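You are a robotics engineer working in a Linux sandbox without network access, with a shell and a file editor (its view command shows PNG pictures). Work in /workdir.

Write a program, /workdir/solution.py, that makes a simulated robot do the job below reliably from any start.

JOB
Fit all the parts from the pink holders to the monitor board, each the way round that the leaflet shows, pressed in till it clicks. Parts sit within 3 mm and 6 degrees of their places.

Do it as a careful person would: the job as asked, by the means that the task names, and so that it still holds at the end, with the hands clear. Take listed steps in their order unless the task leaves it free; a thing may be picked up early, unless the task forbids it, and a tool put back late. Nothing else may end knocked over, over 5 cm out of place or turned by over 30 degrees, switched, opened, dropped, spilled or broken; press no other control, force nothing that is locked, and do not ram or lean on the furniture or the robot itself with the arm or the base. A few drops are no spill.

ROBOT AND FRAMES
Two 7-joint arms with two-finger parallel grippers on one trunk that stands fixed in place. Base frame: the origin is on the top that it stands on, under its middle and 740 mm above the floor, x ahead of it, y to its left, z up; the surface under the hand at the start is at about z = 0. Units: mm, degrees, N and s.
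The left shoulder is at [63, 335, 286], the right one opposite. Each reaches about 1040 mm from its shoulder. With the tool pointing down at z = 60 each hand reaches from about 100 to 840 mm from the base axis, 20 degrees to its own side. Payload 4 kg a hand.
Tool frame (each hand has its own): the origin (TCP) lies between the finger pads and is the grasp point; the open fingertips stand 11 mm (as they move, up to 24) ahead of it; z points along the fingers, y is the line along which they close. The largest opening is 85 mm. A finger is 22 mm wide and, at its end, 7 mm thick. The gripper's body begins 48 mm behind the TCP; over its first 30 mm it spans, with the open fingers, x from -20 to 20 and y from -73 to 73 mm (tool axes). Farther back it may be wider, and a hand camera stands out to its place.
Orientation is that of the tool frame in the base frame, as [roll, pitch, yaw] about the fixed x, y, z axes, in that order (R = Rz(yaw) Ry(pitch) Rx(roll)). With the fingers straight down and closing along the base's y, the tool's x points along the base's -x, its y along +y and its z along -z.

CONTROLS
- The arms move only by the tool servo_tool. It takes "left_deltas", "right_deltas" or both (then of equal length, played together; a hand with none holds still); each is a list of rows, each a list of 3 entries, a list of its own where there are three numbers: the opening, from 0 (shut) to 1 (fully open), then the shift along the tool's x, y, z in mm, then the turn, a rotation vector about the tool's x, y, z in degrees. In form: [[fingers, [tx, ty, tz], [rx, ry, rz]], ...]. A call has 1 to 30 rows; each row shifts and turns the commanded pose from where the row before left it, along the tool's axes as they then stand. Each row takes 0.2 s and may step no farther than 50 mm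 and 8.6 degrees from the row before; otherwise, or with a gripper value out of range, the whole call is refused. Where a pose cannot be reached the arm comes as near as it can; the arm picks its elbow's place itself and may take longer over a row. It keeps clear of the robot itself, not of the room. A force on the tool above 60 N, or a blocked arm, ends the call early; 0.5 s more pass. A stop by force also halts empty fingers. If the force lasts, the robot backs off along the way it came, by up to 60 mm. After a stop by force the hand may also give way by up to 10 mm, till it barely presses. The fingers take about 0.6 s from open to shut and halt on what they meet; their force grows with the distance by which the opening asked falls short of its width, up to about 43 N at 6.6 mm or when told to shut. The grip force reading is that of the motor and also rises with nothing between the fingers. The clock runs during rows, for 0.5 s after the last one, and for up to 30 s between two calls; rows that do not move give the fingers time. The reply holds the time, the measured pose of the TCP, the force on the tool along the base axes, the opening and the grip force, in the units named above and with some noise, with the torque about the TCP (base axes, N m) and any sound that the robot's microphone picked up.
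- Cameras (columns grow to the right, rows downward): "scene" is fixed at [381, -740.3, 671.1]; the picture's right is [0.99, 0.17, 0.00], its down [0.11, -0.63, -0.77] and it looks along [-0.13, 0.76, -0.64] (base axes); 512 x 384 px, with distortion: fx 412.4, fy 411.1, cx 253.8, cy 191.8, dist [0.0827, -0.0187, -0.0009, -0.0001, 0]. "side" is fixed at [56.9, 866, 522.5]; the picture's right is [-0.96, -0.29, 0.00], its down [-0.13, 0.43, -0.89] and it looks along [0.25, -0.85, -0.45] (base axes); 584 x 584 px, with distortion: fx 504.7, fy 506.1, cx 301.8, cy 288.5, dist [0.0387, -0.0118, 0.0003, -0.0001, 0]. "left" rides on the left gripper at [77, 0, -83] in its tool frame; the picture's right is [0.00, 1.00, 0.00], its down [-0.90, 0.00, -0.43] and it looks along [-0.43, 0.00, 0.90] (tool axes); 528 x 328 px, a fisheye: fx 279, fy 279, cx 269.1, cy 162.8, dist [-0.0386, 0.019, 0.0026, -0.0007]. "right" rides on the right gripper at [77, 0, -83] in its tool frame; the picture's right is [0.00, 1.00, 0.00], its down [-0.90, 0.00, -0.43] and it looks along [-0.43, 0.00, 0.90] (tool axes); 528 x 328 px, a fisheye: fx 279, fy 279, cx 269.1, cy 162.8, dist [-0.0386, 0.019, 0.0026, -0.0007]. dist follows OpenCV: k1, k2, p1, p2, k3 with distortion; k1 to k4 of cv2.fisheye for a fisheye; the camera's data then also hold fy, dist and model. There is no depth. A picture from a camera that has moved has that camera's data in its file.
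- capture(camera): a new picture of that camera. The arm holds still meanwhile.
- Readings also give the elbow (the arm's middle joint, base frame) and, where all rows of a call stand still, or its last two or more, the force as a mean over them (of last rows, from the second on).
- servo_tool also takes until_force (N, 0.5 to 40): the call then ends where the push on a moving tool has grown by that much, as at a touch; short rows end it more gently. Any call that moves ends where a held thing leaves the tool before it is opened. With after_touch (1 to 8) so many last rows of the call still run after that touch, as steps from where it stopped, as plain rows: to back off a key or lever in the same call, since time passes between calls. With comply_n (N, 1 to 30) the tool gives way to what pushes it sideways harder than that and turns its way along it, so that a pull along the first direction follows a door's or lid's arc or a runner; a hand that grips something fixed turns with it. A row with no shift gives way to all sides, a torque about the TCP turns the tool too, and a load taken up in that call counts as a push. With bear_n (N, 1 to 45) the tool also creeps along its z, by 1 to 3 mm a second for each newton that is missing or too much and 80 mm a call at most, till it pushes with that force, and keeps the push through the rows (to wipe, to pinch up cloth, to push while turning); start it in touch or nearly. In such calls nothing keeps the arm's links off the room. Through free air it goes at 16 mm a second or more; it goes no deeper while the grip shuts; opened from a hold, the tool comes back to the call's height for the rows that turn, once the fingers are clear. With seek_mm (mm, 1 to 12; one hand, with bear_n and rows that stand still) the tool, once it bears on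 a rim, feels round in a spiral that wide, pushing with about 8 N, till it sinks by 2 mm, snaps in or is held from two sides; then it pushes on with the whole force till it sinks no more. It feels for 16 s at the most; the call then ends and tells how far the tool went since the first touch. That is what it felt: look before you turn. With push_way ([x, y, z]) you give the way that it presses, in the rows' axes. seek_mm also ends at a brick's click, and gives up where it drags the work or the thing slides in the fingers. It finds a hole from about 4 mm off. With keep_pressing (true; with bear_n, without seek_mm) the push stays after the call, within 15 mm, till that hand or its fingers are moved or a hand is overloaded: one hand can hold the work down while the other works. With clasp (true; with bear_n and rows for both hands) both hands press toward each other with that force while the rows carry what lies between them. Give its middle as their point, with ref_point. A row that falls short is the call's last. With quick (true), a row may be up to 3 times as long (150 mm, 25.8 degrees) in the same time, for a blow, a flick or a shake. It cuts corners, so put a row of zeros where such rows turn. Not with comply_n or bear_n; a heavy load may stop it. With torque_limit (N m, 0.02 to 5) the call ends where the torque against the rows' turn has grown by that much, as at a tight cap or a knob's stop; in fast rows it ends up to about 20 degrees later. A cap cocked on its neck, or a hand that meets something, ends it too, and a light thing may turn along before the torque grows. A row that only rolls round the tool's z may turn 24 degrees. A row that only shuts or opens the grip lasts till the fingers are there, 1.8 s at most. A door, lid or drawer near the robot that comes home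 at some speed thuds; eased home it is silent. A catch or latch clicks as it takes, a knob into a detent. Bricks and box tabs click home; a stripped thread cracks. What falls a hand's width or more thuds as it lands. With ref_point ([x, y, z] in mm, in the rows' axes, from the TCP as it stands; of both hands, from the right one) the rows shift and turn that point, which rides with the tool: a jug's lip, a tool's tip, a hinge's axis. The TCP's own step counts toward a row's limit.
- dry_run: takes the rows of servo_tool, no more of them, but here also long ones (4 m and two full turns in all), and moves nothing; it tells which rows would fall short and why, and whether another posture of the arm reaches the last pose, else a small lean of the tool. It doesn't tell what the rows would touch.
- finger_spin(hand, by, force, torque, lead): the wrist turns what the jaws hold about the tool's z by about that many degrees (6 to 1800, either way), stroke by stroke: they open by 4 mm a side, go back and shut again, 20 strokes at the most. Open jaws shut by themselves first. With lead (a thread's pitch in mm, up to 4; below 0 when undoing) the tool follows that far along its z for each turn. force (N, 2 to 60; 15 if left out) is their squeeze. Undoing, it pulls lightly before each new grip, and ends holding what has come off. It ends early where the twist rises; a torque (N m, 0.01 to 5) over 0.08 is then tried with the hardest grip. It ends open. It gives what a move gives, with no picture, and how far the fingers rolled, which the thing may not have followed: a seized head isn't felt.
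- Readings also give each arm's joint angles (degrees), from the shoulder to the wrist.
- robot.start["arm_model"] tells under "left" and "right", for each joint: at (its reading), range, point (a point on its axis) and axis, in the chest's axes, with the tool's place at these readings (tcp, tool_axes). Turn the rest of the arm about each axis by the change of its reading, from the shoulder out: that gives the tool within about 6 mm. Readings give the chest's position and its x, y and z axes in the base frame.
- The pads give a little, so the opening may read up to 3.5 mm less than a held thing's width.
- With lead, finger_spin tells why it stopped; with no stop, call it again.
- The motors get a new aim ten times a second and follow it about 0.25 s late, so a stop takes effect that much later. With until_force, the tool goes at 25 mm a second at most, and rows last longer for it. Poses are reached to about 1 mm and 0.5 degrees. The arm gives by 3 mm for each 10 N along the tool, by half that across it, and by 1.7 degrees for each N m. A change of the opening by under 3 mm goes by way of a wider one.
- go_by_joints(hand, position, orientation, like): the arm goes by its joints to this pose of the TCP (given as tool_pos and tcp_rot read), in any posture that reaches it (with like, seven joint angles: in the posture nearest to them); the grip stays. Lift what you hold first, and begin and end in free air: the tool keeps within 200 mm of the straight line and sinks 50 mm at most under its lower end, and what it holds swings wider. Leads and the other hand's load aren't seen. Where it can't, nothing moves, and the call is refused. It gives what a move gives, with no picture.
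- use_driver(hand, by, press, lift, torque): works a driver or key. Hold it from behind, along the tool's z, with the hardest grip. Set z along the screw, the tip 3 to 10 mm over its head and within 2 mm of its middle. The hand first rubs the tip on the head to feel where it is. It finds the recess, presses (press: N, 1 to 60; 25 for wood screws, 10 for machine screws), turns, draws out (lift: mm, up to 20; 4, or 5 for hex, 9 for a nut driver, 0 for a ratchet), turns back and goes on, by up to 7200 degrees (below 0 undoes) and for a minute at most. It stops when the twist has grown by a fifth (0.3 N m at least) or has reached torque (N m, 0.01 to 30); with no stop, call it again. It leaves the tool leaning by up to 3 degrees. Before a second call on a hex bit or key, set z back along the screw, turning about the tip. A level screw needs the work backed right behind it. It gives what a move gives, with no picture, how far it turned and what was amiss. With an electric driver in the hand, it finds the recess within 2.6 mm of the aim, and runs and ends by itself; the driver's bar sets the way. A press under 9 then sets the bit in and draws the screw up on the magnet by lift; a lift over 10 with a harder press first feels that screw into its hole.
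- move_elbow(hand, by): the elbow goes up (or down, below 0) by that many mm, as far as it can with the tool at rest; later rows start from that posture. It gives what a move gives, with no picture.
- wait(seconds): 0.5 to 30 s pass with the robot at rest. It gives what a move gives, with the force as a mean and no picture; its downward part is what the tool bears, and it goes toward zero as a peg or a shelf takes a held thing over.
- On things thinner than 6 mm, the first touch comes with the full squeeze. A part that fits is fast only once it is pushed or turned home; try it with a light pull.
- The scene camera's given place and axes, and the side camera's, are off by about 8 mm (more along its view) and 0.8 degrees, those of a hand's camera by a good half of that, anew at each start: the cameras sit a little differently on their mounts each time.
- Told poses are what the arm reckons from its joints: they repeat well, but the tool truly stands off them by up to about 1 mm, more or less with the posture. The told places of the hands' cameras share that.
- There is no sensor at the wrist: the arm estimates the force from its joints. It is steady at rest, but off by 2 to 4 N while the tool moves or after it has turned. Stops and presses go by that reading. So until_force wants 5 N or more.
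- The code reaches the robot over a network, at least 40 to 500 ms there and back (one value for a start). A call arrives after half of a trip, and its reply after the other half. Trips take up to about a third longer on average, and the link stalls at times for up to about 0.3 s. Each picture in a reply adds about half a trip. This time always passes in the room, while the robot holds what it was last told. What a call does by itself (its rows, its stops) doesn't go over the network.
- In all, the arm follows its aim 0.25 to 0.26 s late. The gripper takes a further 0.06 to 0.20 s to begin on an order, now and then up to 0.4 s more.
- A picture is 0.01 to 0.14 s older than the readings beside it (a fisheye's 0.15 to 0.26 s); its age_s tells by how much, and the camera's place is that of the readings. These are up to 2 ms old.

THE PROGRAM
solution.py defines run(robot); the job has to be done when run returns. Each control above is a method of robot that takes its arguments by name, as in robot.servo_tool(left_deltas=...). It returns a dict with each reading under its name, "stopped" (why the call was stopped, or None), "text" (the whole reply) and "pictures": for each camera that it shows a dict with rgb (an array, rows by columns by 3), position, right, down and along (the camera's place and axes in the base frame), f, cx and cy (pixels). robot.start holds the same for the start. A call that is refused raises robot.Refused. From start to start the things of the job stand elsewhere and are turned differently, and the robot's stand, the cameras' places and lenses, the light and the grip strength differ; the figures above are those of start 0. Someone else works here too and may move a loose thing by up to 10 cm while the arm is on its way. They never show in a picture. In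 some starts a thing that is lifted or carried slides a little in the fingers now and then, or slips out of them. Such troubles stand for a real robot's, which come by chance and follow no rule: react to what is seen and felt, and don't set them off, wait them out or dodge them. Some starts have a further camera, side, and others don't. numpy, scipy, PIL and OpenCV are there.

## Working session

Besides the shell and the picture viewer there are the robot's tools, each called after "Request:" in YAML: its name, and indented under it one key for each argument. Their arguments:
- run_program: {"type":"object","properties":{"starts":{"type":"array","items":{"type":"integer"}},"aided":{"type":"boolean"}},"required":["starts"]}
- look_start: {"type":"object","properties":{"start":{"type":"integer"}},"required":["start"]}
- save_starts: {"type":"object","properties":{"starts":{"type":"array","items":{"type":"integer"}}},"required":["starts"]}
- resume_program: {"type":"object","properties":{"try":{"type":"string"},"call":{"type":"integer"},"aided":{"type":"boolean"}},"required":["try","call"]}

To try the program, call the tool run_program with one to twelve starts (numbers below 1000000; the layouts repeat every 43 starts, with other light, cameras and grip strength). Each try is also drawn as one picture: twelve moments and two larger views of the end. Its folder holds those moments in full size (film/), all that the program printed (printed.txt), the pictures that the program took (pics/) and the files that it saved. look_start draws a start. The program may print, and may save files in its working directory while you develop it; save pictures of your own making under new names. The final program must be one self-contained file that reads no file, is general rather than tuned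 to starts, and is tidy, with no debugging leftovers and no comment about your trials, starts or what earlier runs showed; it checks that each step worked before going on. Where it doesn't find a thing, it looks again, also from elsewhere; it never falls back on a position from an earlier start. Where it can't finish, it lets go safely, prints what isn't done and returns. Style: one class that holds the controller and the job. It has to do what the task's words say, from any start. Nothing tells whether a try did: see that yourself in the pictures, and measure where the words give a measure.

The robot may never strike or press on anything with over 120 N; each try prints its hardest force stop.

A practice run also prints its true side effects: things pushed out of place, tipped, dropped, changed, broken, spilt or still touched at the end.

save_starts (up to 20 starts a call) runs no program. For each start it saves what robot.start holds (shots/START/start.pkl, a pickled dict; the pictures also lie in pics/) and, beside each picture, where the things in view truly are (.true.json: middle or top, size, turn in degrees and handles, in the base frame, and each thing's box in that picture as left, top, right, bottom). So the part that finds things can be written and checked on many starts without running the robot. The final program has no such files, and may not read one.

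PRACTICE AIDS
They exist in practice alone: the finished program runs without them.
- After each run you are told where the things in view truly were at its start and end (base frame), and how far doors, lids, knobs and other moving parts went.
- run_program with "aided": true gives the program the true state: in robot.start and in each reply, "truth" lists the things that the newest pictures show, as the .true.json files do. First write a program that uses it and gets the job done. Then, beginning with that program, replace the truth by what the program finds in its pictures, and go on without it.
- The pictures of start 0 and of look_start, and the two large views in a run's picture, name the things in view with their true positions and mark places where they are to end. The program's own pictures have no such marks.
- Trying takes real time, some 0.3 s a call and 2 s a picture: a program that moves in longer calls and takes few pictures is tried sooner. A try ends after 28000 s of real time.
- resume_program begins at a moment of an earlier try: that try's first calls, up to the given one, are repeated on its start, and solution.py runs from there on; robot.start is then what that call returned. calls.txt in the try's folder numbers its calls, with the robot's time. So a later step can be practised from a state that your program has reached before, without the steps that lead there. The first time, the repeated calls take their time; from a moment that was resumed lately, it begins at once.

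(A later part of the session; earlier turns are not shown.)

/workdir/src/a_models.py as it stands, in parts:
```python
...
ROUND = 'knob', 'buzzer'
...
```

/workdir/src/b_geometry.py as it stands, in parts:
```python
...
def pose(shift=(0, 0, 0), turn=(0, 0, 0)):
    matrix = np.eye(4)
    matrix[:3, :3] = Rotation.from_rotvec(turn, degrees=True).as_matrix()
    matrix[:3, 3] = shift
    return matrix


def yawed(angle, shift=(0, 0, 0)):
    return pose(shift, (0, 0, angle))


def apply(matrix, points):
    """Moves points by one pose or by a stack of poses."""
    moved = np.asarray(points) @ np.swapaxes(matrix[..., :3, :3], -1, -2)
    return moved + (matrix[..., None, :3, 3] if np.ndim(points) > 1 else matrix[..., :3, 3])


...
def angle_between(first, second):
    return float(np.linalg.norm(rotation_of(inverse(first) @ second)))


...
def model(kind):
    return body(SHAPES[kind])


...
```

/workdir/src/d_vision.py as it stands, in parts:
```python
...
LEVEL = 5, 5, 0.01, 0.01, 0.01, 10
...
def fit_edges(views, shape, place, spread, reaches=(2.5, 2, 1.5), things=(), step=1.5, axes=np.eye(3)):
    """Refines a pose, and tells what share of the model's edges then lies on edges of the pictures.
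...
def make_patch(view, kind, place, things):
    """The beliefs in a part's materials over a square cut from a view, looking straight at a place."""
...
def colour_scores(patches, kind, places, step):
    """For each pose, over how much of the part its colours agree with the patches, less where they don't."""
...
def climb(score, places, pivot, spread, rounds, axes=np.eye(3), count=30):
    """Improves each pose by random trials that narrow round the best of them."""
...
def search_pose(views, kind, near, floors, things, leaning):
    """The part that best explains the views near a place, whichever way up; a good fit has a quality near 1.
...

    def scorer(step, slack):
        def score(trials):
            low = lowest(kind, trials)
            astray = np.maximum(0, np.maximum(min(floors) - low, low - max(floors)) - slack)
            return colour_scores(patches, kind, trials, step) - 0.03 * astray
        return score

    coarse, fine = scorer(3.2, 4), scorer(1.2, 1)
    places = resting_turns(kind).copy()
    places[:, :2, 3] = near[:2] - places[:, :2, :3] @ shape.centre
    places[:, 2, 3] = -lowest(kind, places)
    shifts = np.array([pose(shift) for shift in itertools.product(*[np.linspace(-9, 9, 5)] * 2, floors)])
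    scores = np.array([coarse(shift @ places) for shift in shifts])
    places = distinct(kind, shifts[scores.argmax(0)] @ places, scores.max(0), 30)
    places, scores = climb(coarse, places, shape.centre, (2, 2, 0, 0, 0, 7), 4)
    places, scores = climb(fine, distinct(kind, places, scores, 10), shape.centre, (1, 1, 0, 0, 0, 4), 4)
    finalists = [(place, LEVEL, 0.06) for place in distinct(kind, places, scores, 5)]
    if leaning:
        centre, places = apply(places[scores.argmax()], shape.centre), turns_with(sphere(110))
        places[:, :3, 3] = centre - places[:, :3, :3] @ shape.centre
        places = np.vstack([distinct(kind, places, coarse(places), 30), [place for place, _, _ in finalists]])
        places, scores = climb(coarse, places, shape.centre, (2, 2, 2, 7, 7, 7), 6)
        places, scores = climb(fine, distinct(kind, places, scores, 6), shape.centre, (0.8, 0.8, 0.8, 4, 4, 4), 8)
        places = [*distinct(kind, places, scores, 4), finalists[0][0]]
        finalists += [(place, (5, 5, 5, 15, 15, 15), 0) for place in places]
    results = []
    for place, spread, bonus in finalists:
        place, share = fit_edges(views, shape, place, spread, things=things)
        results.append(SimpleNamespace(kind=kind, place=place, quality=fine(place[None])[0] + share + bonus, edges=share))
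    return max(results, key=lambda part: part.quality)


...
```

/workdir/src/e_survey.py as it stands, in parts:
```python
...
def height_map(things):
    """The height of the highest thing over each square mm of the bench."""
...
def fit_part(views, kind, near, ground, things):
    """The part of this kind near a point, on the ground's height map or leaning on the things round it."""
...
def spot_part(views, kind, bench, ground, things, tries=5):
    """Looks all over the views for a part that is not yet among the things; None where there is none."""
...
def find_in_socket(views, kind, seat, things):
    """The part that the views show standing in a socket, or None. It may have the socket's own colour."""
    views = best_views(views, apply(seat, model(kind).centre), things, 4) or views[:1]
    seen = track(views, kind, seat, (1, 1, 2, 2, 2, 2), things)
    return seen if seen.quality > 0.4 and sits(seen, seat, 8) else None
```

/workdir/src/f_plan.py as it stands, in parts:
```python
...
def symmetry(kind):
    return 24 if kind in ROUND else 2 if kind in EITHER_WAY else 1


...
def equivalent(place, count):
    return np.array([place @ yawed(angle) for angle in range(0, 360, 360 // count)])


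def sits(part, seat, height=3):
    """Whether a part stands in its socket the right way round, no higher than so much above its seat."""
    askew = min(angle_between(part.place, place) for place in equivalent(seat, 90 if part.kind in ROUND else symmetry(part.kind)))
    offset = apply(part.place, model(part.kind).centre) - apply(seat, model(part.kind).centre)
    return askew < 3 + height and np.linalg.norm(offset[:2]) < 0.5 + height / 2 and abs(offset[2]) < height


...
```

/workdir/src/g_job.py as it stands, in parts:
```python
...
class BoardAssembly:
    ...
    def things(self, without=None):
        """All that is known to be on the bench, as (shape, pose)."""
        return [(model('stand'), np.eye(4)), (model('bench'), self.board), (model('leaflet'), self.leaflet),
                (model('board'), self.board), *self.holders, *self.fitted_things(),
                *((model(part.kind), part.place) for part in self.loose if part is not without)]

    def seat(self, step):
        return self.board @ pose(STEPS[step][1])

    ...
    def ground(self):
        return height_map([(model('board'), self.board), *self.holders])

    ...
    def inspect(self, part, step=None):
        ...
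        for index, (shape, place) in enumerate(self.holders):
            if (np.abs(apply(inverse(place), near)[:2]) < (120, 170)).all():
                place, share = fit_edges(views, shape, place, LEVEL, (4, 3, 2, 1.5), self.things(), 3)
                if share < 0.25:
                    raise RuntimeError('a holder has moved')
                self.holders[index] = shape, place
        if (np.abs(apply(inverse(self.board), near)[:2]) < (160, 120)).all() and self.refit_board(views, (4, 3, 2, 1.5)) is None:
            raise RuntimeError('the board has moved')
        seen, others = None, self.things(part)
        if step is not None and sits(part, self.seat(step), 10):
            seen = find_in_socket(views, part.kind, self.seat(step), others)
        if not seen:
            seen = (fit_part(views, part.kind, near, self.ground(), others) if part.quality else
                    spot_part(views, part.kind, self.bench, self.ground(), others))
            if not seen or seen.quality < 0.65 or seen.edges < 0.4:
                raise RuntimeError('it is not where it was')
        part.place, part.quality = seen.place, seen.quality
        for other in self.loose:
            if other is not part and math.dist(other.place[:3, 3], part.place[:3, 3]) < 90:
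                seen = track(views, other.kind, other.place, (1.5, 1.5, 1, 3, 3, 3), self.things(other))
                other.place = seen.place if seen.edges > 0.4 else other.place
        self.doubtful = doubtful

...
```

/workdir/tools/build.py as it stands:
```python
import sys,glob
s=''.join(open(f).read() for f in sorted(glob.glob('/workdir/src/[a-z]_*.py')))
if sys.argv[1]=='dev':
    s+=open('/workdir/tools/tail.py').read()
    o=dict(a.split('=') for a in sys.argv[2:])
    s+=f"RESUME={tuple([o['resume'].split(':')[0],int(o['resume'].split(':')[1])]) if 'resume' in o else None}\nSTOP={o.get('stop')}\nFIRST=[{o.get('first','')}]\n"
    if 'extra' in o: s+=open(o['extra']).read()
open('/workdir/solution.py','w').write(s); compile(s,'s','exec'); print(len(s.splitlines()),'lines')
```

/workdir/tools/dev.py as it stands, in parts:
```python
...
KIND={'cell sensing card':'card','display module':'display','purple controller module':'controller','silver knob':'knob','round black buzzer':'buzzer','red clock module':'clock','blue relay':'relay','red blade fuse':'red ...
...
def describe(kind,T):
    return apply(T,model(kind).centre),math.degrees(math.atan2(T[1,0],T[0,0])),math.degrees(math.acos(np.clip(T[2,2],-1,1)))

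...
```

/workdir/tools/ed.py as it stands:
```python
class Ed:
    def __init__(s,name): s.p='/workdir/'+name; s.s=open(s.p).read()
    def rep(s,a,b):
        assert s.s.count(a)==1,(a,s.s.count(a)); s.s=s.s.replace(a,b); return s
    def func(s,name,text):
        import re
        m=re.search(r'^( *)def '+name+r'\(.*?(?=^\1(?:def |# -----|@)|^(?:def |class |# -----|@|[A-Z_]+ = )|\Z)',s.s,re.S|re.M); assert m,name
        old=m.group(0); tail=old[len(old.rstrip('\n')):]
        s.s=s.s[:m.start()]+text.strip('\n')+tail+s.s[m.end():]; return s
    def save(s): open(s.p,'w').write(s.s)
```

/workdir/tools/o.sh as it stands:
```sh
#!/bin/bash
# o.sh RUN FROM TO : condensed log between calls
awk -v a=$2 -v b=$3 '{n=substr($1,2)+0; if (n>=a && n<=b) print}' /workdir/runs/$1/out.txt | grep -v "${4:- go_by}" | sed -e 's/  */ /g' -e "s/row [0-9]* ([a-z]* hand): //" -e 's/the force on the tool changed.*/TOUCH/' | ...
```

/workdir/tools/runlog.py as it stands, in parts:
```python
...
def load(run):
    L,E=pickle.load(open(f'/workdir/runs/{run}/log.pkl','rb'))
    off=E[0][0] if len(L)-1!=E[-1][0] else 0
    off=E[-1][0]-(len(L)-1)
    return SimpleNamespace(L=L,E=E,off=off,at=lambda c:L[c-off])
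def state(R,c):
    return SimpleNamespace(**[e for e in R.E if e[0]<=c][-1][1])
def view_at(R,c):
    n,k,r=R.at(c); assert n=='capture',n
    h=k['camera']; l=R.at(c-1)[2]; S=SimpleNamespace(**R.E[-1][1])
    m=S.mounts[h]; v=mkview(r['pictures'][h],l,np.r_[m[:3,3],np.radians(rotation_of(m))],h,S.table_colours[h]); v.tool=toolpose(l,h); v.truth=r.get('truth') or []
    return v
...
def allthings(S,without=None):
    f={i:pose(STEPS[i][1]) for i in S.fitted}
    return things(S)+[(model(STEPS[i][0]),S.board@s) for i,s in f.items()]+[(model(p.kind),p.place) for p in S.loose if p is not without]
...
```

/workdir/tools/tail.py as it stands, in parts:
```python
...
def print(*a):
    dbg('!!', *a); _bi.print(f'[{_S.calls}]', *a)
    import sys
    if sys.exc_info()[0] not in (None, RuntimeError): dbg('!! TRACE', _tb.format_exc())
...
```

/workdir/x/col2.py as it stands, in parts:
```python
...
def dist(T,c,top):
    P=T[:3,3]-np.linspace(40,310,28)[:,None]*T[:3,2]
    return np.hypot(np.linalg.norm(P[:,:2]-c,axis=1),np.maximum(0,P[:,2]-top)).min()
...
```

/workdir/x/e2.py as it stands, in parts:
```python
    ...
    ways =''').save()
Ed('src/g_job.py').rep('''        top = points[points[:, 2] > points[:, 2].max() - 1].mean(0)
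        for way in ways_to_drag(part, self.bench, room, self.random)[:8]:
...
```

View /workdir/view/m.png

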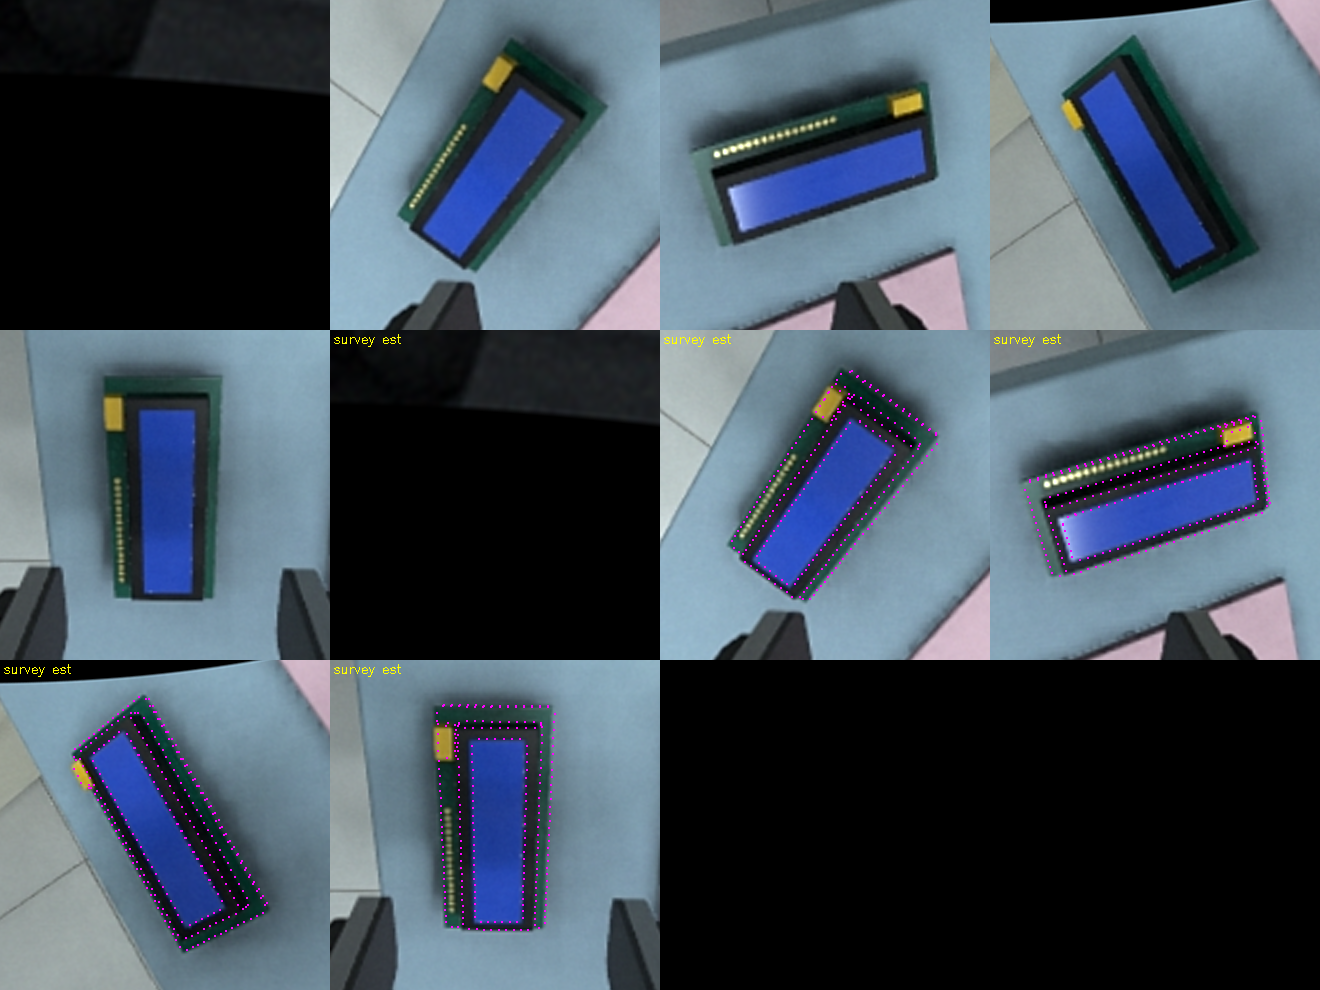

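```bash
cd /workdir && cat > x/v2.py <<'EOF'
from runlog import *
import dev
R=load('027_start19'); S=state(R,165)
part=[p for p in S.loose if p.kind=='display'][0]
cs=[c for c in range(166,178) if R.at(c)[0]=='capture']; V=[view_at(R,c) for c in cs]; print(cs)
near=apply(part.place,model('display').centre); T=allthings(S,part)
g=search_pose.__globals__; fe=g['fit_edges']
patches=[make_patch(v,'display',near,T) for v in V]
def f(views,shape,place,*a,**k):
    r=fe(views,shape,place,*a,**k); print('  ',describe('display',place),'%.2f'%colour_scores(patches,'display',place[None],1.2)[0],'->',describe('display',r[0]),'col %.2f e %.2f'%(colour_scores(patches,'display',r[0][None],1.2)[0],r[1])); return r
g['fit_edges']=f
s=fit_part(V,'display',near,height_map([(model('board'),S.board),*S.holders]),T); print(describe('display',s.place),s.quality)
f(V,model('display'),part.place,LEVEL,things=T)
EOF
tools/py x/v2.py; cat tools/t_pose.py | head -50
```

```text
[171, 174, 177]
   (array([442.62, 368.18,   9.35]), 179.99087079024963, 0.0) 0.38 -> (array([442.42, 367.61,   9.35]), 179.6378254538839, 0.00036762168704476136) col 0.37 e 0.65
   (array([445.62, 370.79,   9.35]), -0.1698792799175389, 8.537736462515939e-07) 0.34 -> (array([445.7 , 370.39,   9.35]), -0.29150530263475966, 0.00040775446354175573) col 0.34 e 0.65
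   (array([442.51, 373.77,   9.31]), 1.239155010898349, 30.742964640349953) 0.22 -> (array([442.46, 373.43,   9.31]), -0.3382938736911203, 30.74292514831166) col 0.20 e 0.34
   (array([442.73, 371.69,   9.31]), -178.52815647329973, 30.742964640349914) 0.21 -> (array([442.48, 371.62,   9.31]), -179.3911662686354, 30.74300265306336) col 0.21 e 0.28
   (array([441.92, 367.67,   9.31]), -1.385704230857496, 30.742964640349914) 0.16 -> (array([442.3 , 367.81,   9.31]), -0.2183670301334428, 30.74389429969777) col 0.16 e 0.34
(array([442.42, 367.61,   9.35]), 179.6378254538839, 0.00036762168704476136) 1.0851906550803618
   (array([443.19, 369.98,   9.35]), -0.6628328353655797, 0.00024304373053231782) 0.52 -> (array([442.45, 370.45,   9.35]), -0.30410919410590015, 0.0004933917938611563) col 0.54 e 0.81
from dev import *
runs=sys.argv[1].split(','); only=sys.argv[2].split(',') if len(sys.argv)>2 else None
ims=[]; rng=np.random.default_rng(1); keep=[]
for s,kind,t,views,things in cases(runs):
    if only and kind not in only: continue
    t0=time.time(); near=np.r_[np.array(t['centre'][:2])+rng.normal(0,3,2),t['centre'][2]]
    floors=floors_at(things,near,np.linalg.norm(model(kind).size)/2+3)
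    if kind=='card': floors=[7]
    res=search_pose(views,kind,near,floors,things,len(floors)>1)
    res.sort(key=lambda r:-r[0]); T=res[0][3]; c,yaw,tilt=describe(kind,T); keep.append((s,kind,t,T))
    print(s,f'{kind:12s}',(c-t['centre']).round(1),'yaw %4.0f tilt %3.0f/%d'%((yaw-t['yaw']+180)%360-180,tilt,t['tilt']),' | '.join('%.2f %.2f %s%.0f'%(r[0],r[1],'R' if r[2] else 'f',describe(kind,r[3])[2]) for r in res[:4]),'%.1fs'%(time.time()-t0))
    ims+=[overlay(v,model(kind),T,210,text=f'{s} {kind}',things=things) for v in views]
sheet(ims[:81],9)
if not only: pickle.dump(keep,open('fits.pkl','wb'))
```

```bash
cd /workdir && cat > x/insp.py <<'EOF'
"""collects the close inspections of all runs: x/insp/RUN.pkl"""
from runlog import *
import os,re
os.makedirs('x/insp',exist_ok=True)
for run in sorted(os.listdir('runs')):
    if run[:3]<'024' or run=='025_start31' or not os.path.exists(f'runs/{run}/log.pkl') or os.path.exists(f'x/insp/{run}.pkl'): continue
    R=load(run); out=[]; start=None
    for l in open(f'runs/{run}/out.txt'):
        m=re.match(r'\[(\d+)\] +(\S+) (.*)',l)
        if not m: continue
        c=int(m[1])
        if m[2]=='=====' : start=c
        elif m[2]=='fit_part' and start is not None:
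            cs=[d for d in range(start+1,c+1) if R.at(d)[0]=='capture']; S=state(R,start); start=None
            kind=m[3].split(' q ')[0]
            if not 1<=len(cs)<=3 or S.board is None: continue
            got=np.array(re.search(r'\[(.*?)\]',m[3])[1].split(),float)
            ps=[p for p in S.loose if p.kind==kind]
            if not ps: continue
            part=min(ps,key=lambda p:math.dist(p.place[:3,3],got)); V=[view_at(R,d) for d in cs]
            ts=[t for v in V for t in v.truth if KIND.get(t['name'])==kind and math.dist(t['centre'],apply(part.place,model(kind).centre))<25]
            if not ts: continue
            for v in V: v.smooth=None; v.rgb=np.float16(v.rgb); v.truth=None
            S.bench=None
            out.append((run,c,V,S,part,ts[-1]))
    pickle.dump(out,open(f'x/insp/{run}.pkl','wb'))
EOF
tools/py x/insp.py; du -sh x/insp; df -h /workdir | tail -1
cat > x/insp2.py <<'EOF'
from runlog import *
import os,sys,time
name=sys.argv[1]; g=search_pose.__globals__
if os.path.exists(f'x/var_{name}.py'): exec(open(f'x/var_{name}.py').read(),g)
out=[]; rng=np.random.default_rng(0)
for f in sorted(os.listdir('x/insp')):
    for run,c,V,S,part,t in pickle.load(open('x/insp/'+f,'rb')):
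        for v in V: v.rgb=np.float32(v.rgb); v.smooth=np.sqrt(cv2.GaussianBlur(v.rgb,(0,0),0.5)+8)
        k=part.kind; near=apply(part.place,model(k).centre)+(*rng.normal(0,1,2),0); t0=time.time()
        s=g['fit_part'](V,k,near,height_map([(model('board'),S.board),*S.holders]),allthings(S,part))
        out.append((run,c,k,s.place,s.quality,s.edges,t,time.time()-t0,part.place))
pickle.dump(out,open(f'x/i2_{name}.pkl','wb'))
EOF
python3 - <<'EOF'
import re
s=open('/workdir/src/d_vision.py').read()
f=re.search(r'^def search_pose.*?(?=^def )',s,re.S|re.M).group(0)
b=f.replace('''    results = []
    for place, spread, bonus in finalists:
        place, share = fit_edges(views, shape, place, spread, things=things)
        results.append(SimpleNamespace(kind=kind, place=place, quality=fine(place[None])[0] + share + bonus, edges=share))
    return max(results, key=lambda part: part.quality)
''','''    best, spread, bonus = max(((refined(*finalist), *finalist[1:]) for finalist in finalists), key=lambda entry: entry[0].quality)
    twins = [best.place @ pose(shape.centre) @ yawed(angle) @ pose(-shape.centre) for angle in (0, 180)]
    results = [best]
    for twin in twins:
        places, scores = climb(fine, np.array([twin] * 3), shape.centre, (2, 2, 0, 0, 0, 1), 6)
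        results.append(refined(places[scores.argmax()], spread, bonus))
    return max(results, key=lambda part: part.quality)
''').replace('''    coarse, fine =''','''    def refined(place, spread, bonus):
        place, share = fit_edges(views, shape, place, spread, things=things)
        return SimpleNamespace(kind=kind, place=place, quality=fine(place[None])[0] + share + bonus, edges=share)

    coarse, fine =''').replace('(1, 1, 0, 0, 0, 4), 4)','(1.3, 1.3, 0, 0, 0, 3), 7)')
open('/workdir/x/var_B.py','w').write(b)
EOF
(tools/py x/insp2.py base > x/l1.txt 2>&1 & tools/py x/insp2.py B > x/l2.txt 2>&1; wait); cat x/l1.txt x/l2.txt
```

```text
1.6G	x/insp
/dev/vda        252G  9.9G   72G  13% /
Still running in the background as job /tmp/bash_jobs.1000/19cae5c4c1d9 (pid 8888).
```

```bash
cd /workdir && cat > x/insp3.py <<'EOF'
from runlog import *
import sys
def errs(k,P,t):
    c,yaw,tilt=describe(k,P); m=360//symmetry(k) if k not in ROUND else None
    dy=0 if m is None or 60<t['tilt']<120 else abs((yaw-t['yaw']+m/2)%m-m/2)
    if m and 60<t['tilt']<120: dy=0
    return np.linalg.norm(c-t['centre']),dy,abs(tilt-t['tilt'])
for name in sys.argv[1:]:
    D=pickle.load(open(f'x/i2_{name}.pkl','rb')); E=np.array([errs(d[2],d[3],d[6]) for d in D])
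    print(name,len(D),'mean',np.minimum(E,10).mean(0).round(2).tolist(),'quality %.3f'%np.mean([d[4] for d in D]),'time %.1f'%np.mean([d[7] for d in D]))
    for d,e in zip(D,E):
        if e[0]>3.5 or e[1]>8 or e[2]>10: print('   ',d[0],d[1],d[2],e.round(1),'q %.2f e %.2f'%d[4:6],'true tilt',d[6]['tilt'],'survey err',np.round(errs(d[2],d[8],d[6]),1))
EOF
ls x/i2_* 2>/dev/null
```

```text
x/i2_base.pkl
```

```bash
cd /workdir && cat /tmp/bash_jobs.1000/19cae5c4c1d9/stdout | tail -5; tools/py x/insp3.py base B
```

```text
1.6G	x/insp
/dev/vda        252G  9.9G   72G  13% /
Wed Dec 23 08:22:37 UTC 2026
base 544 mean [1.12, 0.23, 0.64] quality 1.184 time 1.0
    024_start27 328 knob [ 2.7  0.  10.1] q 0.82 e 0.42 true tilt 25 survey err [1.5 0.  0.4]
    026_start3 622 yellow fuse [7.2 0.  2. ] q 0.91 e 0.52 true tilt 88 survey err [20.7  0.  84.3]
    026_start4 463 relay [ 12.8 180.    0. ] q 0.06 e 0.00 true tilt 0 survey err [0.9 0.2 0. ]
B 544 mean [1.12, 0.23, 0.62] quality 1.186 time 1.1
    026_start3 622 yellow fuse [7.2 0.  2. ] q 0.91 e 0.52 true tilt 88 survey err [20.7  0.  84.3]
    026_start4 463 relay [ 12.8 180.    0. ] q 0.06 e 0.00 true tilt 0 survey err [0.9 0.2 0. ]
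    026_start40 543 red fuse [ 0.6  0.  10.8] q 1.09 e 0.64 true tilt 88 survey err [14.   0.  83.6]
```

```bash
cd /workdir && cat > x/insp4.py <<'EOF'
from runlog import *
A,B=(pickle.load(open(f'x/i2_{n}.pkl','rb')) for n in ('base','B'))
for a,b in zip(A,B):
    k=a[2]; d=min(angle_between(a[3],p) for p in equivalent(b[3],90 if k in ROUND else symmetry(k)))
    if d>8 or abs(a[4]-b[4])>0.1: print(a[0],a[1],k,round(d),'q %.2f %.2f'%(a[4],b[4]),'yaw %.0f %.0f true'%(describe(k,a[3])[1],describe(k,b[3])[1]),a[6]['yaw'],a[6]['tilt'])
g=search_pose.__globals__; base=g['search_pose']; exec(open('x/var_B.py').read(),g); new=g['search_pose']
case=[c for c in pickle.load(open('x/insp/027_start19.pkl','rb')) if c[4].kind=='display'][0]; run,c,V,S,part,t=case
for v in V: v.rgb=np.float32(v.rgb); v.smooth=np.sqrt(cv2.GaussianBlur(v.rgb,(0,0),0.5)+8)
for f in (base,new):
    g['search_pose']=f; rng=np.random.default_rng(0); res=[]
    for i in range(25):
        s=g['fit_part'](V,'display',apply(part.place,model('display').centre)+np.array((*rng.normal(0,1,2),0))*(i>0),height_map([(model('board'),S.board),*S.holders]),allthings(S,part)); res.append(round(s.quality,2))
    print(sorted(res))
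EOF
tools/py x/insp4.py
```

```text
024_start27 328 knob 11 q 0.82 0.92 yaw -99 173 true 44.0 25
025_start35 702 yellow fuse 8 q 1.09 1.14 yaw -91 -90 true -90.0 88
[np.float64(1.09), np.float64(1.4), np.float64(1.4), np.float64(1.4), np.float64(1.4), np.float64(1.4), np.float64(1.41), np.float64(1.41), np.float64(1.41), np.float64(1.41), np.float64(1.41), np.float64(1.41), np.float64(1.41), np.float64(1.41), np.float64(1.41), np.float64(1.41), np.float64(1.41), np.float64(1.41), np.float64(1.41), np.float64(1.41), np.float64(1.41), np.float64(1.41), np.float64(1.41), np.float64(1.41), np.float64(1.41)]
[np.float64(1.4), np.float64(1.4), np.float64(1.4), np.float64(1.4), np.float64(1.4), np.float64(1.4), np.float64(1.41), np.float64(1.41), np.float64(1.41), np.float64(1.41), np.float64(1.41), np.float64(1.41), np.float64(1.41), np.float64(1.41), np.float64(1.41), np.float64(1.41), np.float64(1.41), np.float64(1.41), np.float64(1.41), np.float64(1.41), np.float64(1.41), np.float64(1.41), np.float64(1.41), np.float64(1.41), np.float64(1.41)]
```

```bash
cd /workdir && cat > x/e3.py <<'EOF'
from ed import Ed
e=Ed('src/d_vision.py')
e.rep('''    results = []
    for place, spread, bonus in finalists:
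        place, share = fit_edges(views, shape, place, spread, things=things)
        results.append(SimpleNamespace(kind=kind, place=place, quality=fine(place[None])[0] + share + bonus, edges=share))
    return max(results, key=lambda part: part.quality)
''','''    results = [refined(*finalist) for finalist in finalists]
    best = np.argmax([part.quality for part in results])
    for angle in (0, 180):
        twin = results[best].place @ pose(shape.centre) @ yawed(angle) @ pose(-shape.centre)
        places, scores = climb(fine, np.array([twin] * 3), shape.centre, (2, 2, 0, 0, 0, 1), 6)
        results.append(refined(places[scores.argmax()], *finalists[best][1:]))
    return max(results, key=lambda part: part.quality)
''').rep('''    coarse, fine =''','''    def refined(place, spread, bonus):
        place, share = fit_edges(views, shape, place, spread, things=things)
        return SimpleNamespace(kind=kind, place=place, quality=fine(place[None])[0] + share + bonus, edges=share)

    coarse, fine =''').rep('(1, 1, 0, 0, 0, 4), 4)','(1.3, 1.3, 0, 0, 0, 3), 7)').save()
Ed('src/g_job.py').rep('''        seen, others = None, self.things(part)
        if step is not None and sits(part, self.seat(step), 10):
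            seen = find_in_socket(views, part.kind, self.seat(step), others)
        if not seen:
            seen = (fit_part(views, part.kind, near, self.ground(), others) if part.quality else
                    spot_part(views, part.kind, self.bench, self.ground(), others))
            if not seen or seen.quality < 0.65 or seen.edges < 0.4:
                raise RuntimeError('it is not where it was')
''','''        others, socketed = self.things(part), None
        if step is not None and sits(part, self.seat(step), 10):
            socketed = find_in_socket(views, part.kind, self.seat(step), others)
        seen = (fit_part(views, part.kind, near, self.ground(), others) if part.quality else
                spot_part(views, part.kind, self.bench, self.ground(), others))
        if socketed and (step in self.pressed or not seen or seen.quality < socketed.quality + 0.3):
            seen = socketed
        elif not seen or seen.quality < 0.65 or seen.edges < 0.4:
            raise RuntimeError('it is not where it was')
''').save()
EOF
tools/py x/e3.py; tools/o.sh 027_start21 268 330 | cut -c1-170 | grep -v "fit_part"
```

```text
[268] track controller q 1.14 e 0.54 [302.3 77.3 38. ] yaw -90.2 tilt 1 | err [ 1.3 0.3 -0. ] yaw -90.0 tilt 1 moved [-0.2 0.5 -0.1] [-0.8 0. -0.1] 0.1s
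[268] refit_board [305.6 5.8 -0.5] [-0.15, 0.26, 0.05] 0.1s
[269] servo l t 571.3 [301.1, 77.6, 49.9] F [0.2, -0.2, 0.0] op 52.0 24.5 [0.13, -0.15, -0.18] 
[269] seated [300.5 77.5 40.7] off [0.6 0.1 9.2] [-0.2 0. 0.3]
[270] servo l {'until_force': 6} t 573.4 [300.9, 77.3, 46.9] F [-0.2, -0.2, 0.4] op 52.0 24.8 TOUCH
[271] servo l {'bear_n': 9, 'push_way': [-0.01, -0.01, 1.0]} t 575.7 [300.8, 77.3, 45.1] F [-0.6, 1.6, 7.5] op 52.0 24.5 [-0.88, 1.42, 7.55] 
[272] servo l {'bear_n': 14, 'push_way': [-0.0, -0.01, 1.0]} t 577.9 [300.9, 77.2, 41.2] F [-1.5, 1.7, 14.3] op 52.0 24.7 [-1.19, 1.64, 11.62] HEARD snap 
[272] press True off [ 0.4 -0.3 0.5] 6.4s
[273] servo l t 580.2 [300.9, 77.2, 41.3] F [0.7, -0.8, -0.9] op 65.5 0.0 [0.61, -0.7, -0.68] 
[274] servo l t 582.5 [300.7, 77.2, 79.8] F [-0.4, -0.5, -0.7] op 65.5 0.0 [-0.41, -0.42, -0.53] 
[276] refit_board [306. 5.8 -0.7] [-0.18, 0.27, 0.09] 0.2s
[276] track controller q 1.32 e 0.64 [300.8 77.3 28.9] yaw -89.8 tilt 3 | err [-0.2 0.3 1.9] yaw -90.0 tilt 0 moved [ 0.1 -1.3 2.5] [2.8 0.2 0.1] 0.1s
[276] ===== 5 clock real 602 s
[277] servo l t 586.4 [301.2, 76.9, 84.7] F [-0.4, -0.3, -1.1] op 65.5 0.1 [-0.46, -0.29, -1.0] 
[278] servo l t 588.3 [301.2, 76.9, 84.6] F [-0.2, 0.0, -1.0] op 85.1 0.1 [-0.15, 0.01, -0.95] 
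[287] choose_grip direct True right cost 3.7 w 34 lean 37.5 tilts 9 37 open 48.0 tip [0. 5.5 7.2] to [348.1 -84.2 17.6] 0.4s
[291] servo r t 615.3 [179.8, -600.0, 320.1] F [0.9, 0.5, -1.8] op 48.1 0.0 [1.11, 0.46, -1.97] 
[294] track clock q 1.36 e 0.69 [ 296.3 -359.1 8.3] yaw 127.9 tilt 29 | err [ 0.3 -1.1 0.3] yaw 128.0 tilt 29 moved [0.1 1.5 0.8] [-0. -0. 0.] 0.1s
[295] servo r {'until_force': 7} t 626.1 [295.2, -359.8, 58.5] F [1.2, 0.7, -1.4] op 48.1 0.0 
[296] servo r {'until_force': 7} t 628.3 [295.3, -359.6, 27.7] F [-0.7, -0.9, 0.2] op 48.1 0.1 
[297] servo r t 630.2 [295.4, -359.7, 27.7] F [-0.6, -1.0, 0.0] op 34.0 10.4 [-0.64, -0.94, 0.12] 
[298] servo r t 632.9 [295.4, -359.9, 95.3] F [-0.5, -1.6, 0.0] op 34.0 10.0 [-0.67, -1.4, 0.49] 
[302] track clock q 0.48 e 0.60 [348.3 -85.2 74.9] yaw -89.4 tilt 4 | err [ 0.3 -0.2 1.9] yaw -90.0 tilt 2 moved [ 0.9 -0.1 -0.3] [-4.2 0. 0.3] 0.1s
[302] refit_board [305.2 4.3 0.2] [0.22, -0.36, 0.12] 0.1s
[302] !! clock: it has slid too far between the fingers
[302] ===== 5 clock real 636 s
[304] !! putting a part aside: it slipped out of the fingers
[305] servo r t 658.3 [505.0, -270.1, 96.5] F [-0.4, 0.4, 0.1] op 85.1 0.0 [-0.44, 0.39, 0.25] 
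[315] spot_part clock q 1.21 e 0.66 [ 500.9 -377.2 8.1] yaw -99.6 tilt 180 | err [-0.1 -0.2 0.1] yaw -100.0 tilt 180 1.1s
[315] choose_grip NONE 0.5s
[316] servo r t 676.4 [502.9, -248.7, 94.2] F [-0.1, 0.8, -0.1] op 0.0 20.2 [-0.09, 0.66, -0.1] 
[318] servo r {'until_force': 7} t 680.7 [501.0, -376.7, 48.3] F [1.1, 0.7, 1.4] op 0.0 20.0 
[319] servo r {'until_force': 5} t 683.6 [501.3, -377.3, 40.8] F [1.0, 0.1, -0.3] op 0.0 16.4 TOUCH
[320] servo r {'bear_n': 5, 'push_way': [0.0, -0.0, 1.0]} t 687.3 [532.6, -346.9, 24.0] F [-1.4, -3.2, 4.0] op 0.0 19.9 
[321] servo r t 689.9 [532.3, -345.7, 90.0] F [-0.4, -1.3, -1.5] op 0.0 20.4 [-0.42, -1.39, -1.27] 
[321] drag DRAG True 8.0s
[321] ===== 5 clock real 663 s
[322] servo r t 692.9 [532.1, -345.7, 89.6] F [-0.2, -1.5, -1.5] op 84.9 0.1 [-0.21, -1.38, -1.37] 
```

```bash
cd /workdir && tools/o.sh 027_start28 340 362 | cut -c1-170; echo; tools/o.sh 027_start32 268 292 | cut -c1-170; echo;  tools/o.sh 027_start13 514 538 | cut -c1-170
```

```text
[342] fit_part knob q 1.04 e 0.54 [ 306.9 -315.9 8.2] yaw 89.5 tilt 0 | err [-0.1 0.1 -0.8] yaw -1.0 tilt 0 0.7s
[342] choose_grip direct True left cost 1.2 w 20 lean 7.5 tilts 7 8 open 34.0 tip [-1.6 0. 3.7] to [350.1 -0.7 25.4] 1.9s
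[343] servo l t 727.9 [197.7, -290.9, 93.4] F [4.8, -5.4, 0.5] op 33.7 0.1 [4.97, -5.68, 0.48] 
[346] track knob q 1.07 e 0.65 [ 308. -316.1 8.2] yaw 104.5 tilt 0 | err [ 1. -0.1 -0.8] yaw -1.0 tilt 0 moved [-0.5 -1. 0. ] [ 0. -0. 0.] 0.0s
[347] servo l {'until_force': 7} t 733.1 [307.0, -313.9, 58.2] F [-0.6, -0.6, 0.9] op 33.7 0.0 
[348] servo l {'until_force': 7} t 735.3 [307.8, -315.2, 28.7] F [-0.5, -1.4, -0.7] op 33.7 0.1 
[349] servo l t 737.4 [307.7, -315.2, 28.6] F [-0.3, -1.3, -1.2] op 15.5 0.1 [-0.28, -1.58, -0.9] 
[350] servo l t 739.2 [307.8, -315.1, 28.5] F [-0.1, -1.3, -1.7] op 33.7 0.0 [-0.13, -1.17, -1.42] 
[350] !! knob: the fingers missed it
[350] ===== 7 knob real 697 s
[351] servo l t 742.5 [307.8, -315.3, 91.4] F [0.2, 0.1, -2.3] op 33.7 0.1 [0.6, 0.23, -2.54] 
[352] servo l t 744.7 [307.7, -315.2, 91.1] F [0.4, 0.1, -1.7] op 85.1 0.1 [0.34, 0.02, -1.73] 
[361] fit_part knob q -0.72 e 0.01 [ 317.5 -330.5 8.3] yaw -129.4 tilt 0 | err [-56.5 40.5 -0.7] yaw 7.0 tilt 0 0.4s
[361] !! knob: it is not where it was
[361] ===== 7 knob real 708 s

[269] fit_part clock q 1.11 e 0.67 [ 122.4 -107. 8.3] yaw -134.8 tilt 29 | err [ 0.4 -1. 0.3] yaw -135.0 tilt 29 0.6s
[269] choose_grip direct True left cost 2.6 w 34 lean 0.0 tilts 29 0 open 48.0 tip [-0. -0. 8.2] to [397.4 -34.9 17.6] 0.4s
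[270] servo l t 590.0 [194.1, -194.5, 94.5] F [-0.1, -0.6, 1.8] op 48.3 0.1 [0.34, -0.43, 1.76] 
[274] track clock q 1.31 e 0.75 [ 122.1 -107. 8.3] yaw -134.9 tilt 29 | err [ 0.1 -1. 0.3] yaw -135.0 tilt 29 moved [ 0.2 -0.2 -0.1] [-0. 0.1 -0.1] 0.2s
[275] servo l {'until_force': 7} t 598.1 [129.7, -114.9, 59.1] F [-2.4, 2.2, 0.5] op 48.3 0.1 
[276] servo l {'until_force': 7} t 600.2 [130.2, -115.8, 28.9] F [1.3, 0.6, 0.1] op 48.3 0.2 
[277] servo l t 602.4 [130.3, -116.7, 30.7] F [0.5, -2.2, 3.2] op 30.4 0.0 [0.6, -1.6, 2.33] 
[278] servo l t 604.1 [130.0, -115.4, 29.8] F [0.4, -1.4, -0.8] op 48.3 0.0 [0.33, -1.06, -0.86] 
[278] !! clock: the fingers missed it
[278] ===== 5 clock real 592 s
[279] servo l t 607.5 [129.6, -115.6, 91.4] F [0.9, 0.0, 0.6] op 48.3 0.1 [0.32, 0.2, -0.07] 
[280] servo l t 609.5 [129.6, -115.6, 91.3] F [1.3, 0.4, -0.3] op 85.1 0.1 [1.31, 0.01, -0.09] 
[289] fit_part clock q 1.13 e 0.68 [125.7 -99.6 8.3] yaw -141.9 tilt 29 | err [ 0.7 -1.6 0.3] yaw -142.0 tilt 29 0.5s
[289] choose_grip direct True left cost 4.6 w 34 lean 0.0 tilts 29 0 open 48.0 tip [0. 0. 8.2] to [397.4 -34.9 17.6] 0.4s
[290] servo l t 623.2 [210.0, -179.4, 94.0] F [-0.7, -3.3, 1.3] op 48.3 0.1 [-0.97, -3.51, 1.33] 

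[514] fit_part yellow fuse q 1.38 e 0.76 [208. 101. 2.] yaw 101.1 tilt 90 | err [-0. 0. 0.] yaw 101.0 tilt 88 0.3s
[514] choose_grip direct True left cost 9.0 w 18 lean -45.0 tilts 45 45 open 33.0 tip [-0. -7.1 8.2] to [313.7 -37.8 17.6] 1.0s
[517] servo l t 1096.4 [180.1, 598.8, 320.0] F [-0.7, -0.2, -0.2] op 32.8 0.0 [-0.93, -0.07, -0.25] 
[520] track yellow fuse q 1.28 e 0.67 [209. 100.9 2. ] yaw -78.5 tilt 90 | err [ 1. -0.1 0. ] yaw 101.0 tilt 88 moved [ 0.4 -0. 1. ] [ 0. -0.4 -0. ] 0.0s
[521] servo l {'until_force': 7} t 1111.2 [224.2, 103.5, 56.3] F [-1.0, -0.1, 0.0] op 32.8 0.1 
[522] servo l {'until_force': 7} t 1113.2 [224.3, 104.4, 25.9] F [0.5, 0.1, 0.3] op 32.8 0.1 
[523] servo l {'until_force': 5} t 1115.5 [224.8, 103.5, 24.1] F [0.4, -0.3, 0.2] op 32.8 0.5 TOUCH
[524] servo l t 1117.3 [224.4, 103.9, 24.4] F [0.0, -0.4, 2.0] op 15.2 0.8 [0.11, -0.16, 1.49] 
[525] servo l t 1119.2 [224.9, 103.9, 23.7] F [1.6, -0.9, 0.7] op 33.1 0.0 [1.19, -0.94, 1.15] 
[525] !! yellow fuse: the fingers missed it
[525] ===== 11 yellow fuse real 942 s
[526] servo l t 1122.8 [223.9, 104.2, 91.9] F [-0.4, 0.3, -1.3] op 33.1 0.1 [-0.08, 0.24, -1.02] 
[527] servo l t 1124.8 [223.9, 104.2, 91.8] F [-0.6, 0.2, -1.0] op 85.2 0.0 [-0.54, 0.11, -1.1] 
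[537] fit_part yellow fuse q -0.29 e 0.04 [187.8 114.2 9.6] yaw -111.3 tilt 75 | err [-51.2 -32.8 7.6] yaw 101.0 tilt 88 0.4s
[537] !! yellow fuse: it is not where it was
[537] ===== 11 yellow fuse real 955 s
```

```bash
cd /workdir && python3 tools/build.py final && python3 - <<'EOF'
import ast,re,collections
s=open('solution.py').read(); t=ast.parse(s)
names=collections.Counter(re.findall(r'[A-Za-z_][A-Za-z_0-9]*',s))
for n in ast.walk(t):
    if isinstance(n,(ast.FunctionDef,ast.ClassDef)) and names[n.name]<2: print('unused def',n.name)
    if isinstance(n,ast.FunctionDef):
        used={m.id for m in ast.walk(n) if isinstance(m,ast.Name) and isinstance(m.ctx,ast.Load)}
        for a in n.args.args:
            if a.arg not in used and a.arg!='self': print('unused arg',n.name,a.arg)
        for m in ast.walk(n):
            if isinstance(m,ast.Name) and isinstance(m.ctx,ast.Store) and m.id not in used and m.id!='_': print('unused local',n.name,m.id)
for n in t.body:
    if isinstance(n,ast.Assign):
        for m in ast.walk(n.targets[0]):
            if isinstance(m,ast.Name) and names[m.id]<2: print('unused const',m.id)
    if isinstance(n,(ast.Import,ast.ImportFrom)):
        for a in n.names:
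            if names[a.asname or a.name]<2: print('unused import',a.name)
L=s.split('\n'); print(len(L),'lines; >120:',sum(len(l)>120 for l in L))
for i,l in enumerate(L):
    if len(l)>120: print(i+1,len(l),l.strip())
print([ (m.group(0)) for m in re.finditer(r'#.*',s)])
EOF
```

```text
1956 lines
unused def __init__
1957 lines; >120: 16
58 125 return [box(colour, 0, 0, 18.5, 4, 7, 19), box('silver', -4.7, 0, 5.4, 0.8, 0, 7), box('silver', 4.7, 0, 5.4, 0.8, 0, 7)]
562 122 nearest, behind = (found.reshape(points.shape[:2]) for found in first_met(view, unit(offsets).reshape(-1, 3), things))
636 132 angles = [(spin, -math.atan2(math.hypot(x, y), z), -math.atan2(y, x)) for x, y, z in ups for spin in np.arange(24) * np.pi / 12]
723 125 results.append(SimpleNamespace(kind=kind, place=fitted, quality=score(fitted[None])[0] + share + bonus, edges=share))
735 126 grey = cv2.GaussianBlur(sample(view.smooth.mean(2), project(view, apply(place, plane)), cv2.INTER_CUBIC), (0, 0), 1.5)
807 125 return (offset @ view.pose[:3, 2] > 0 and (pixel > 12).all() and (pixel < np.array(view.rgb.shape[1::-1]) - 12).all()
1112 122 shifts = np.array(list(itertools.product(spaced(-reach, reach, 1.3 * step), [0], first + np.arange(1, 28, step))))
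1188 130 askew = min(angle_between(part.place, place) for place in equivalent(seat, 90 if part.kind in ROUND else symmetry(part.kind)))
1195 128 tilt, slant = np.degrees([np.arccos(np.clip(-tools[..., 2, 2], -1, 1)), np.arcsin(np.minimum(1, np.abs(tools[..., 2, 1])))])
1367 127 rows = [[self.openings[hand] / FULL_OPENING, list(map(float, shift)), list(map(float, turn))] for shift, turn in steps]
1585 129 if (np.abs(apply(inverse(self.board), near)[:2]) < (160, 120)).all() and self.refit_board(views, (4, 3, 2, 1.5)) is None:
1606 124 seen = track([view], held.kind, tool @ inverse(held.tool), (1.5, 0.5, 0.8, 1, 5, 0.01 if held.kind in ROUND else 1),
1645 124 seen = track([self.look(hand)], part.kind, grip.source, (2, 2, 0.01, 0.01, 0.01, 0.01 if part.kind in ROUND else 1),
1669 133 if self.readings[f'{hand}_opening'] < self.openings[hand] + 1.2 and self.readings[f'{hand}_opening'] < self.held.width - 2.5:
1788 121 self.servo(hand, [(way @ tool[:3, :3] / 15, (0, 0, 0))] * 15, bear_n=5, push_way=(-tool[2, :3]).tolist())
1865 126 near = [other for other in self.loose if other is not part and math.dist(other.place[:3, 3], part.place[:3, 3]) < 100]
['# Material: colour in full light, darkest shade as a share of it, gloss.', "# A part's origin lies between the tips of its pins; seated, its axes are the board's.", '# The rest is room to keep out of, margins included.', "# The leaflet's order, with each part's seat in the board's frame.", '# ---------------------------------------------------------------- geometry', '# ---------------------------------------------------------------- arms and hands', '# ---------------------------------------------------------------- pictures', "# ---------------------------------------------------------------- fitting a model's edges", "# ----------------------------------------------------------------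 searching for a part's pose", '# ---------------------------------------------------------------- maps of the bench', '# ---------------------------------------------------------------- finding things', '# ---------------------------------------------------------------- routes', "# From roomy to tight: margin beside the fingers, opening beyond the part's width, and the cost of so little room.", '# ---------------------------------------------------------------- grips', '# ---------------------------------------------------------------- the controller and the job', '# For the left hand; the right one takes their mirror images.', '# ------------------------------------------------------------ moving', '# ------------------------------------------------------------ looking', '# ------------------------------------------------------------ handling', '# ------------------------------------------------------------ the job']
```

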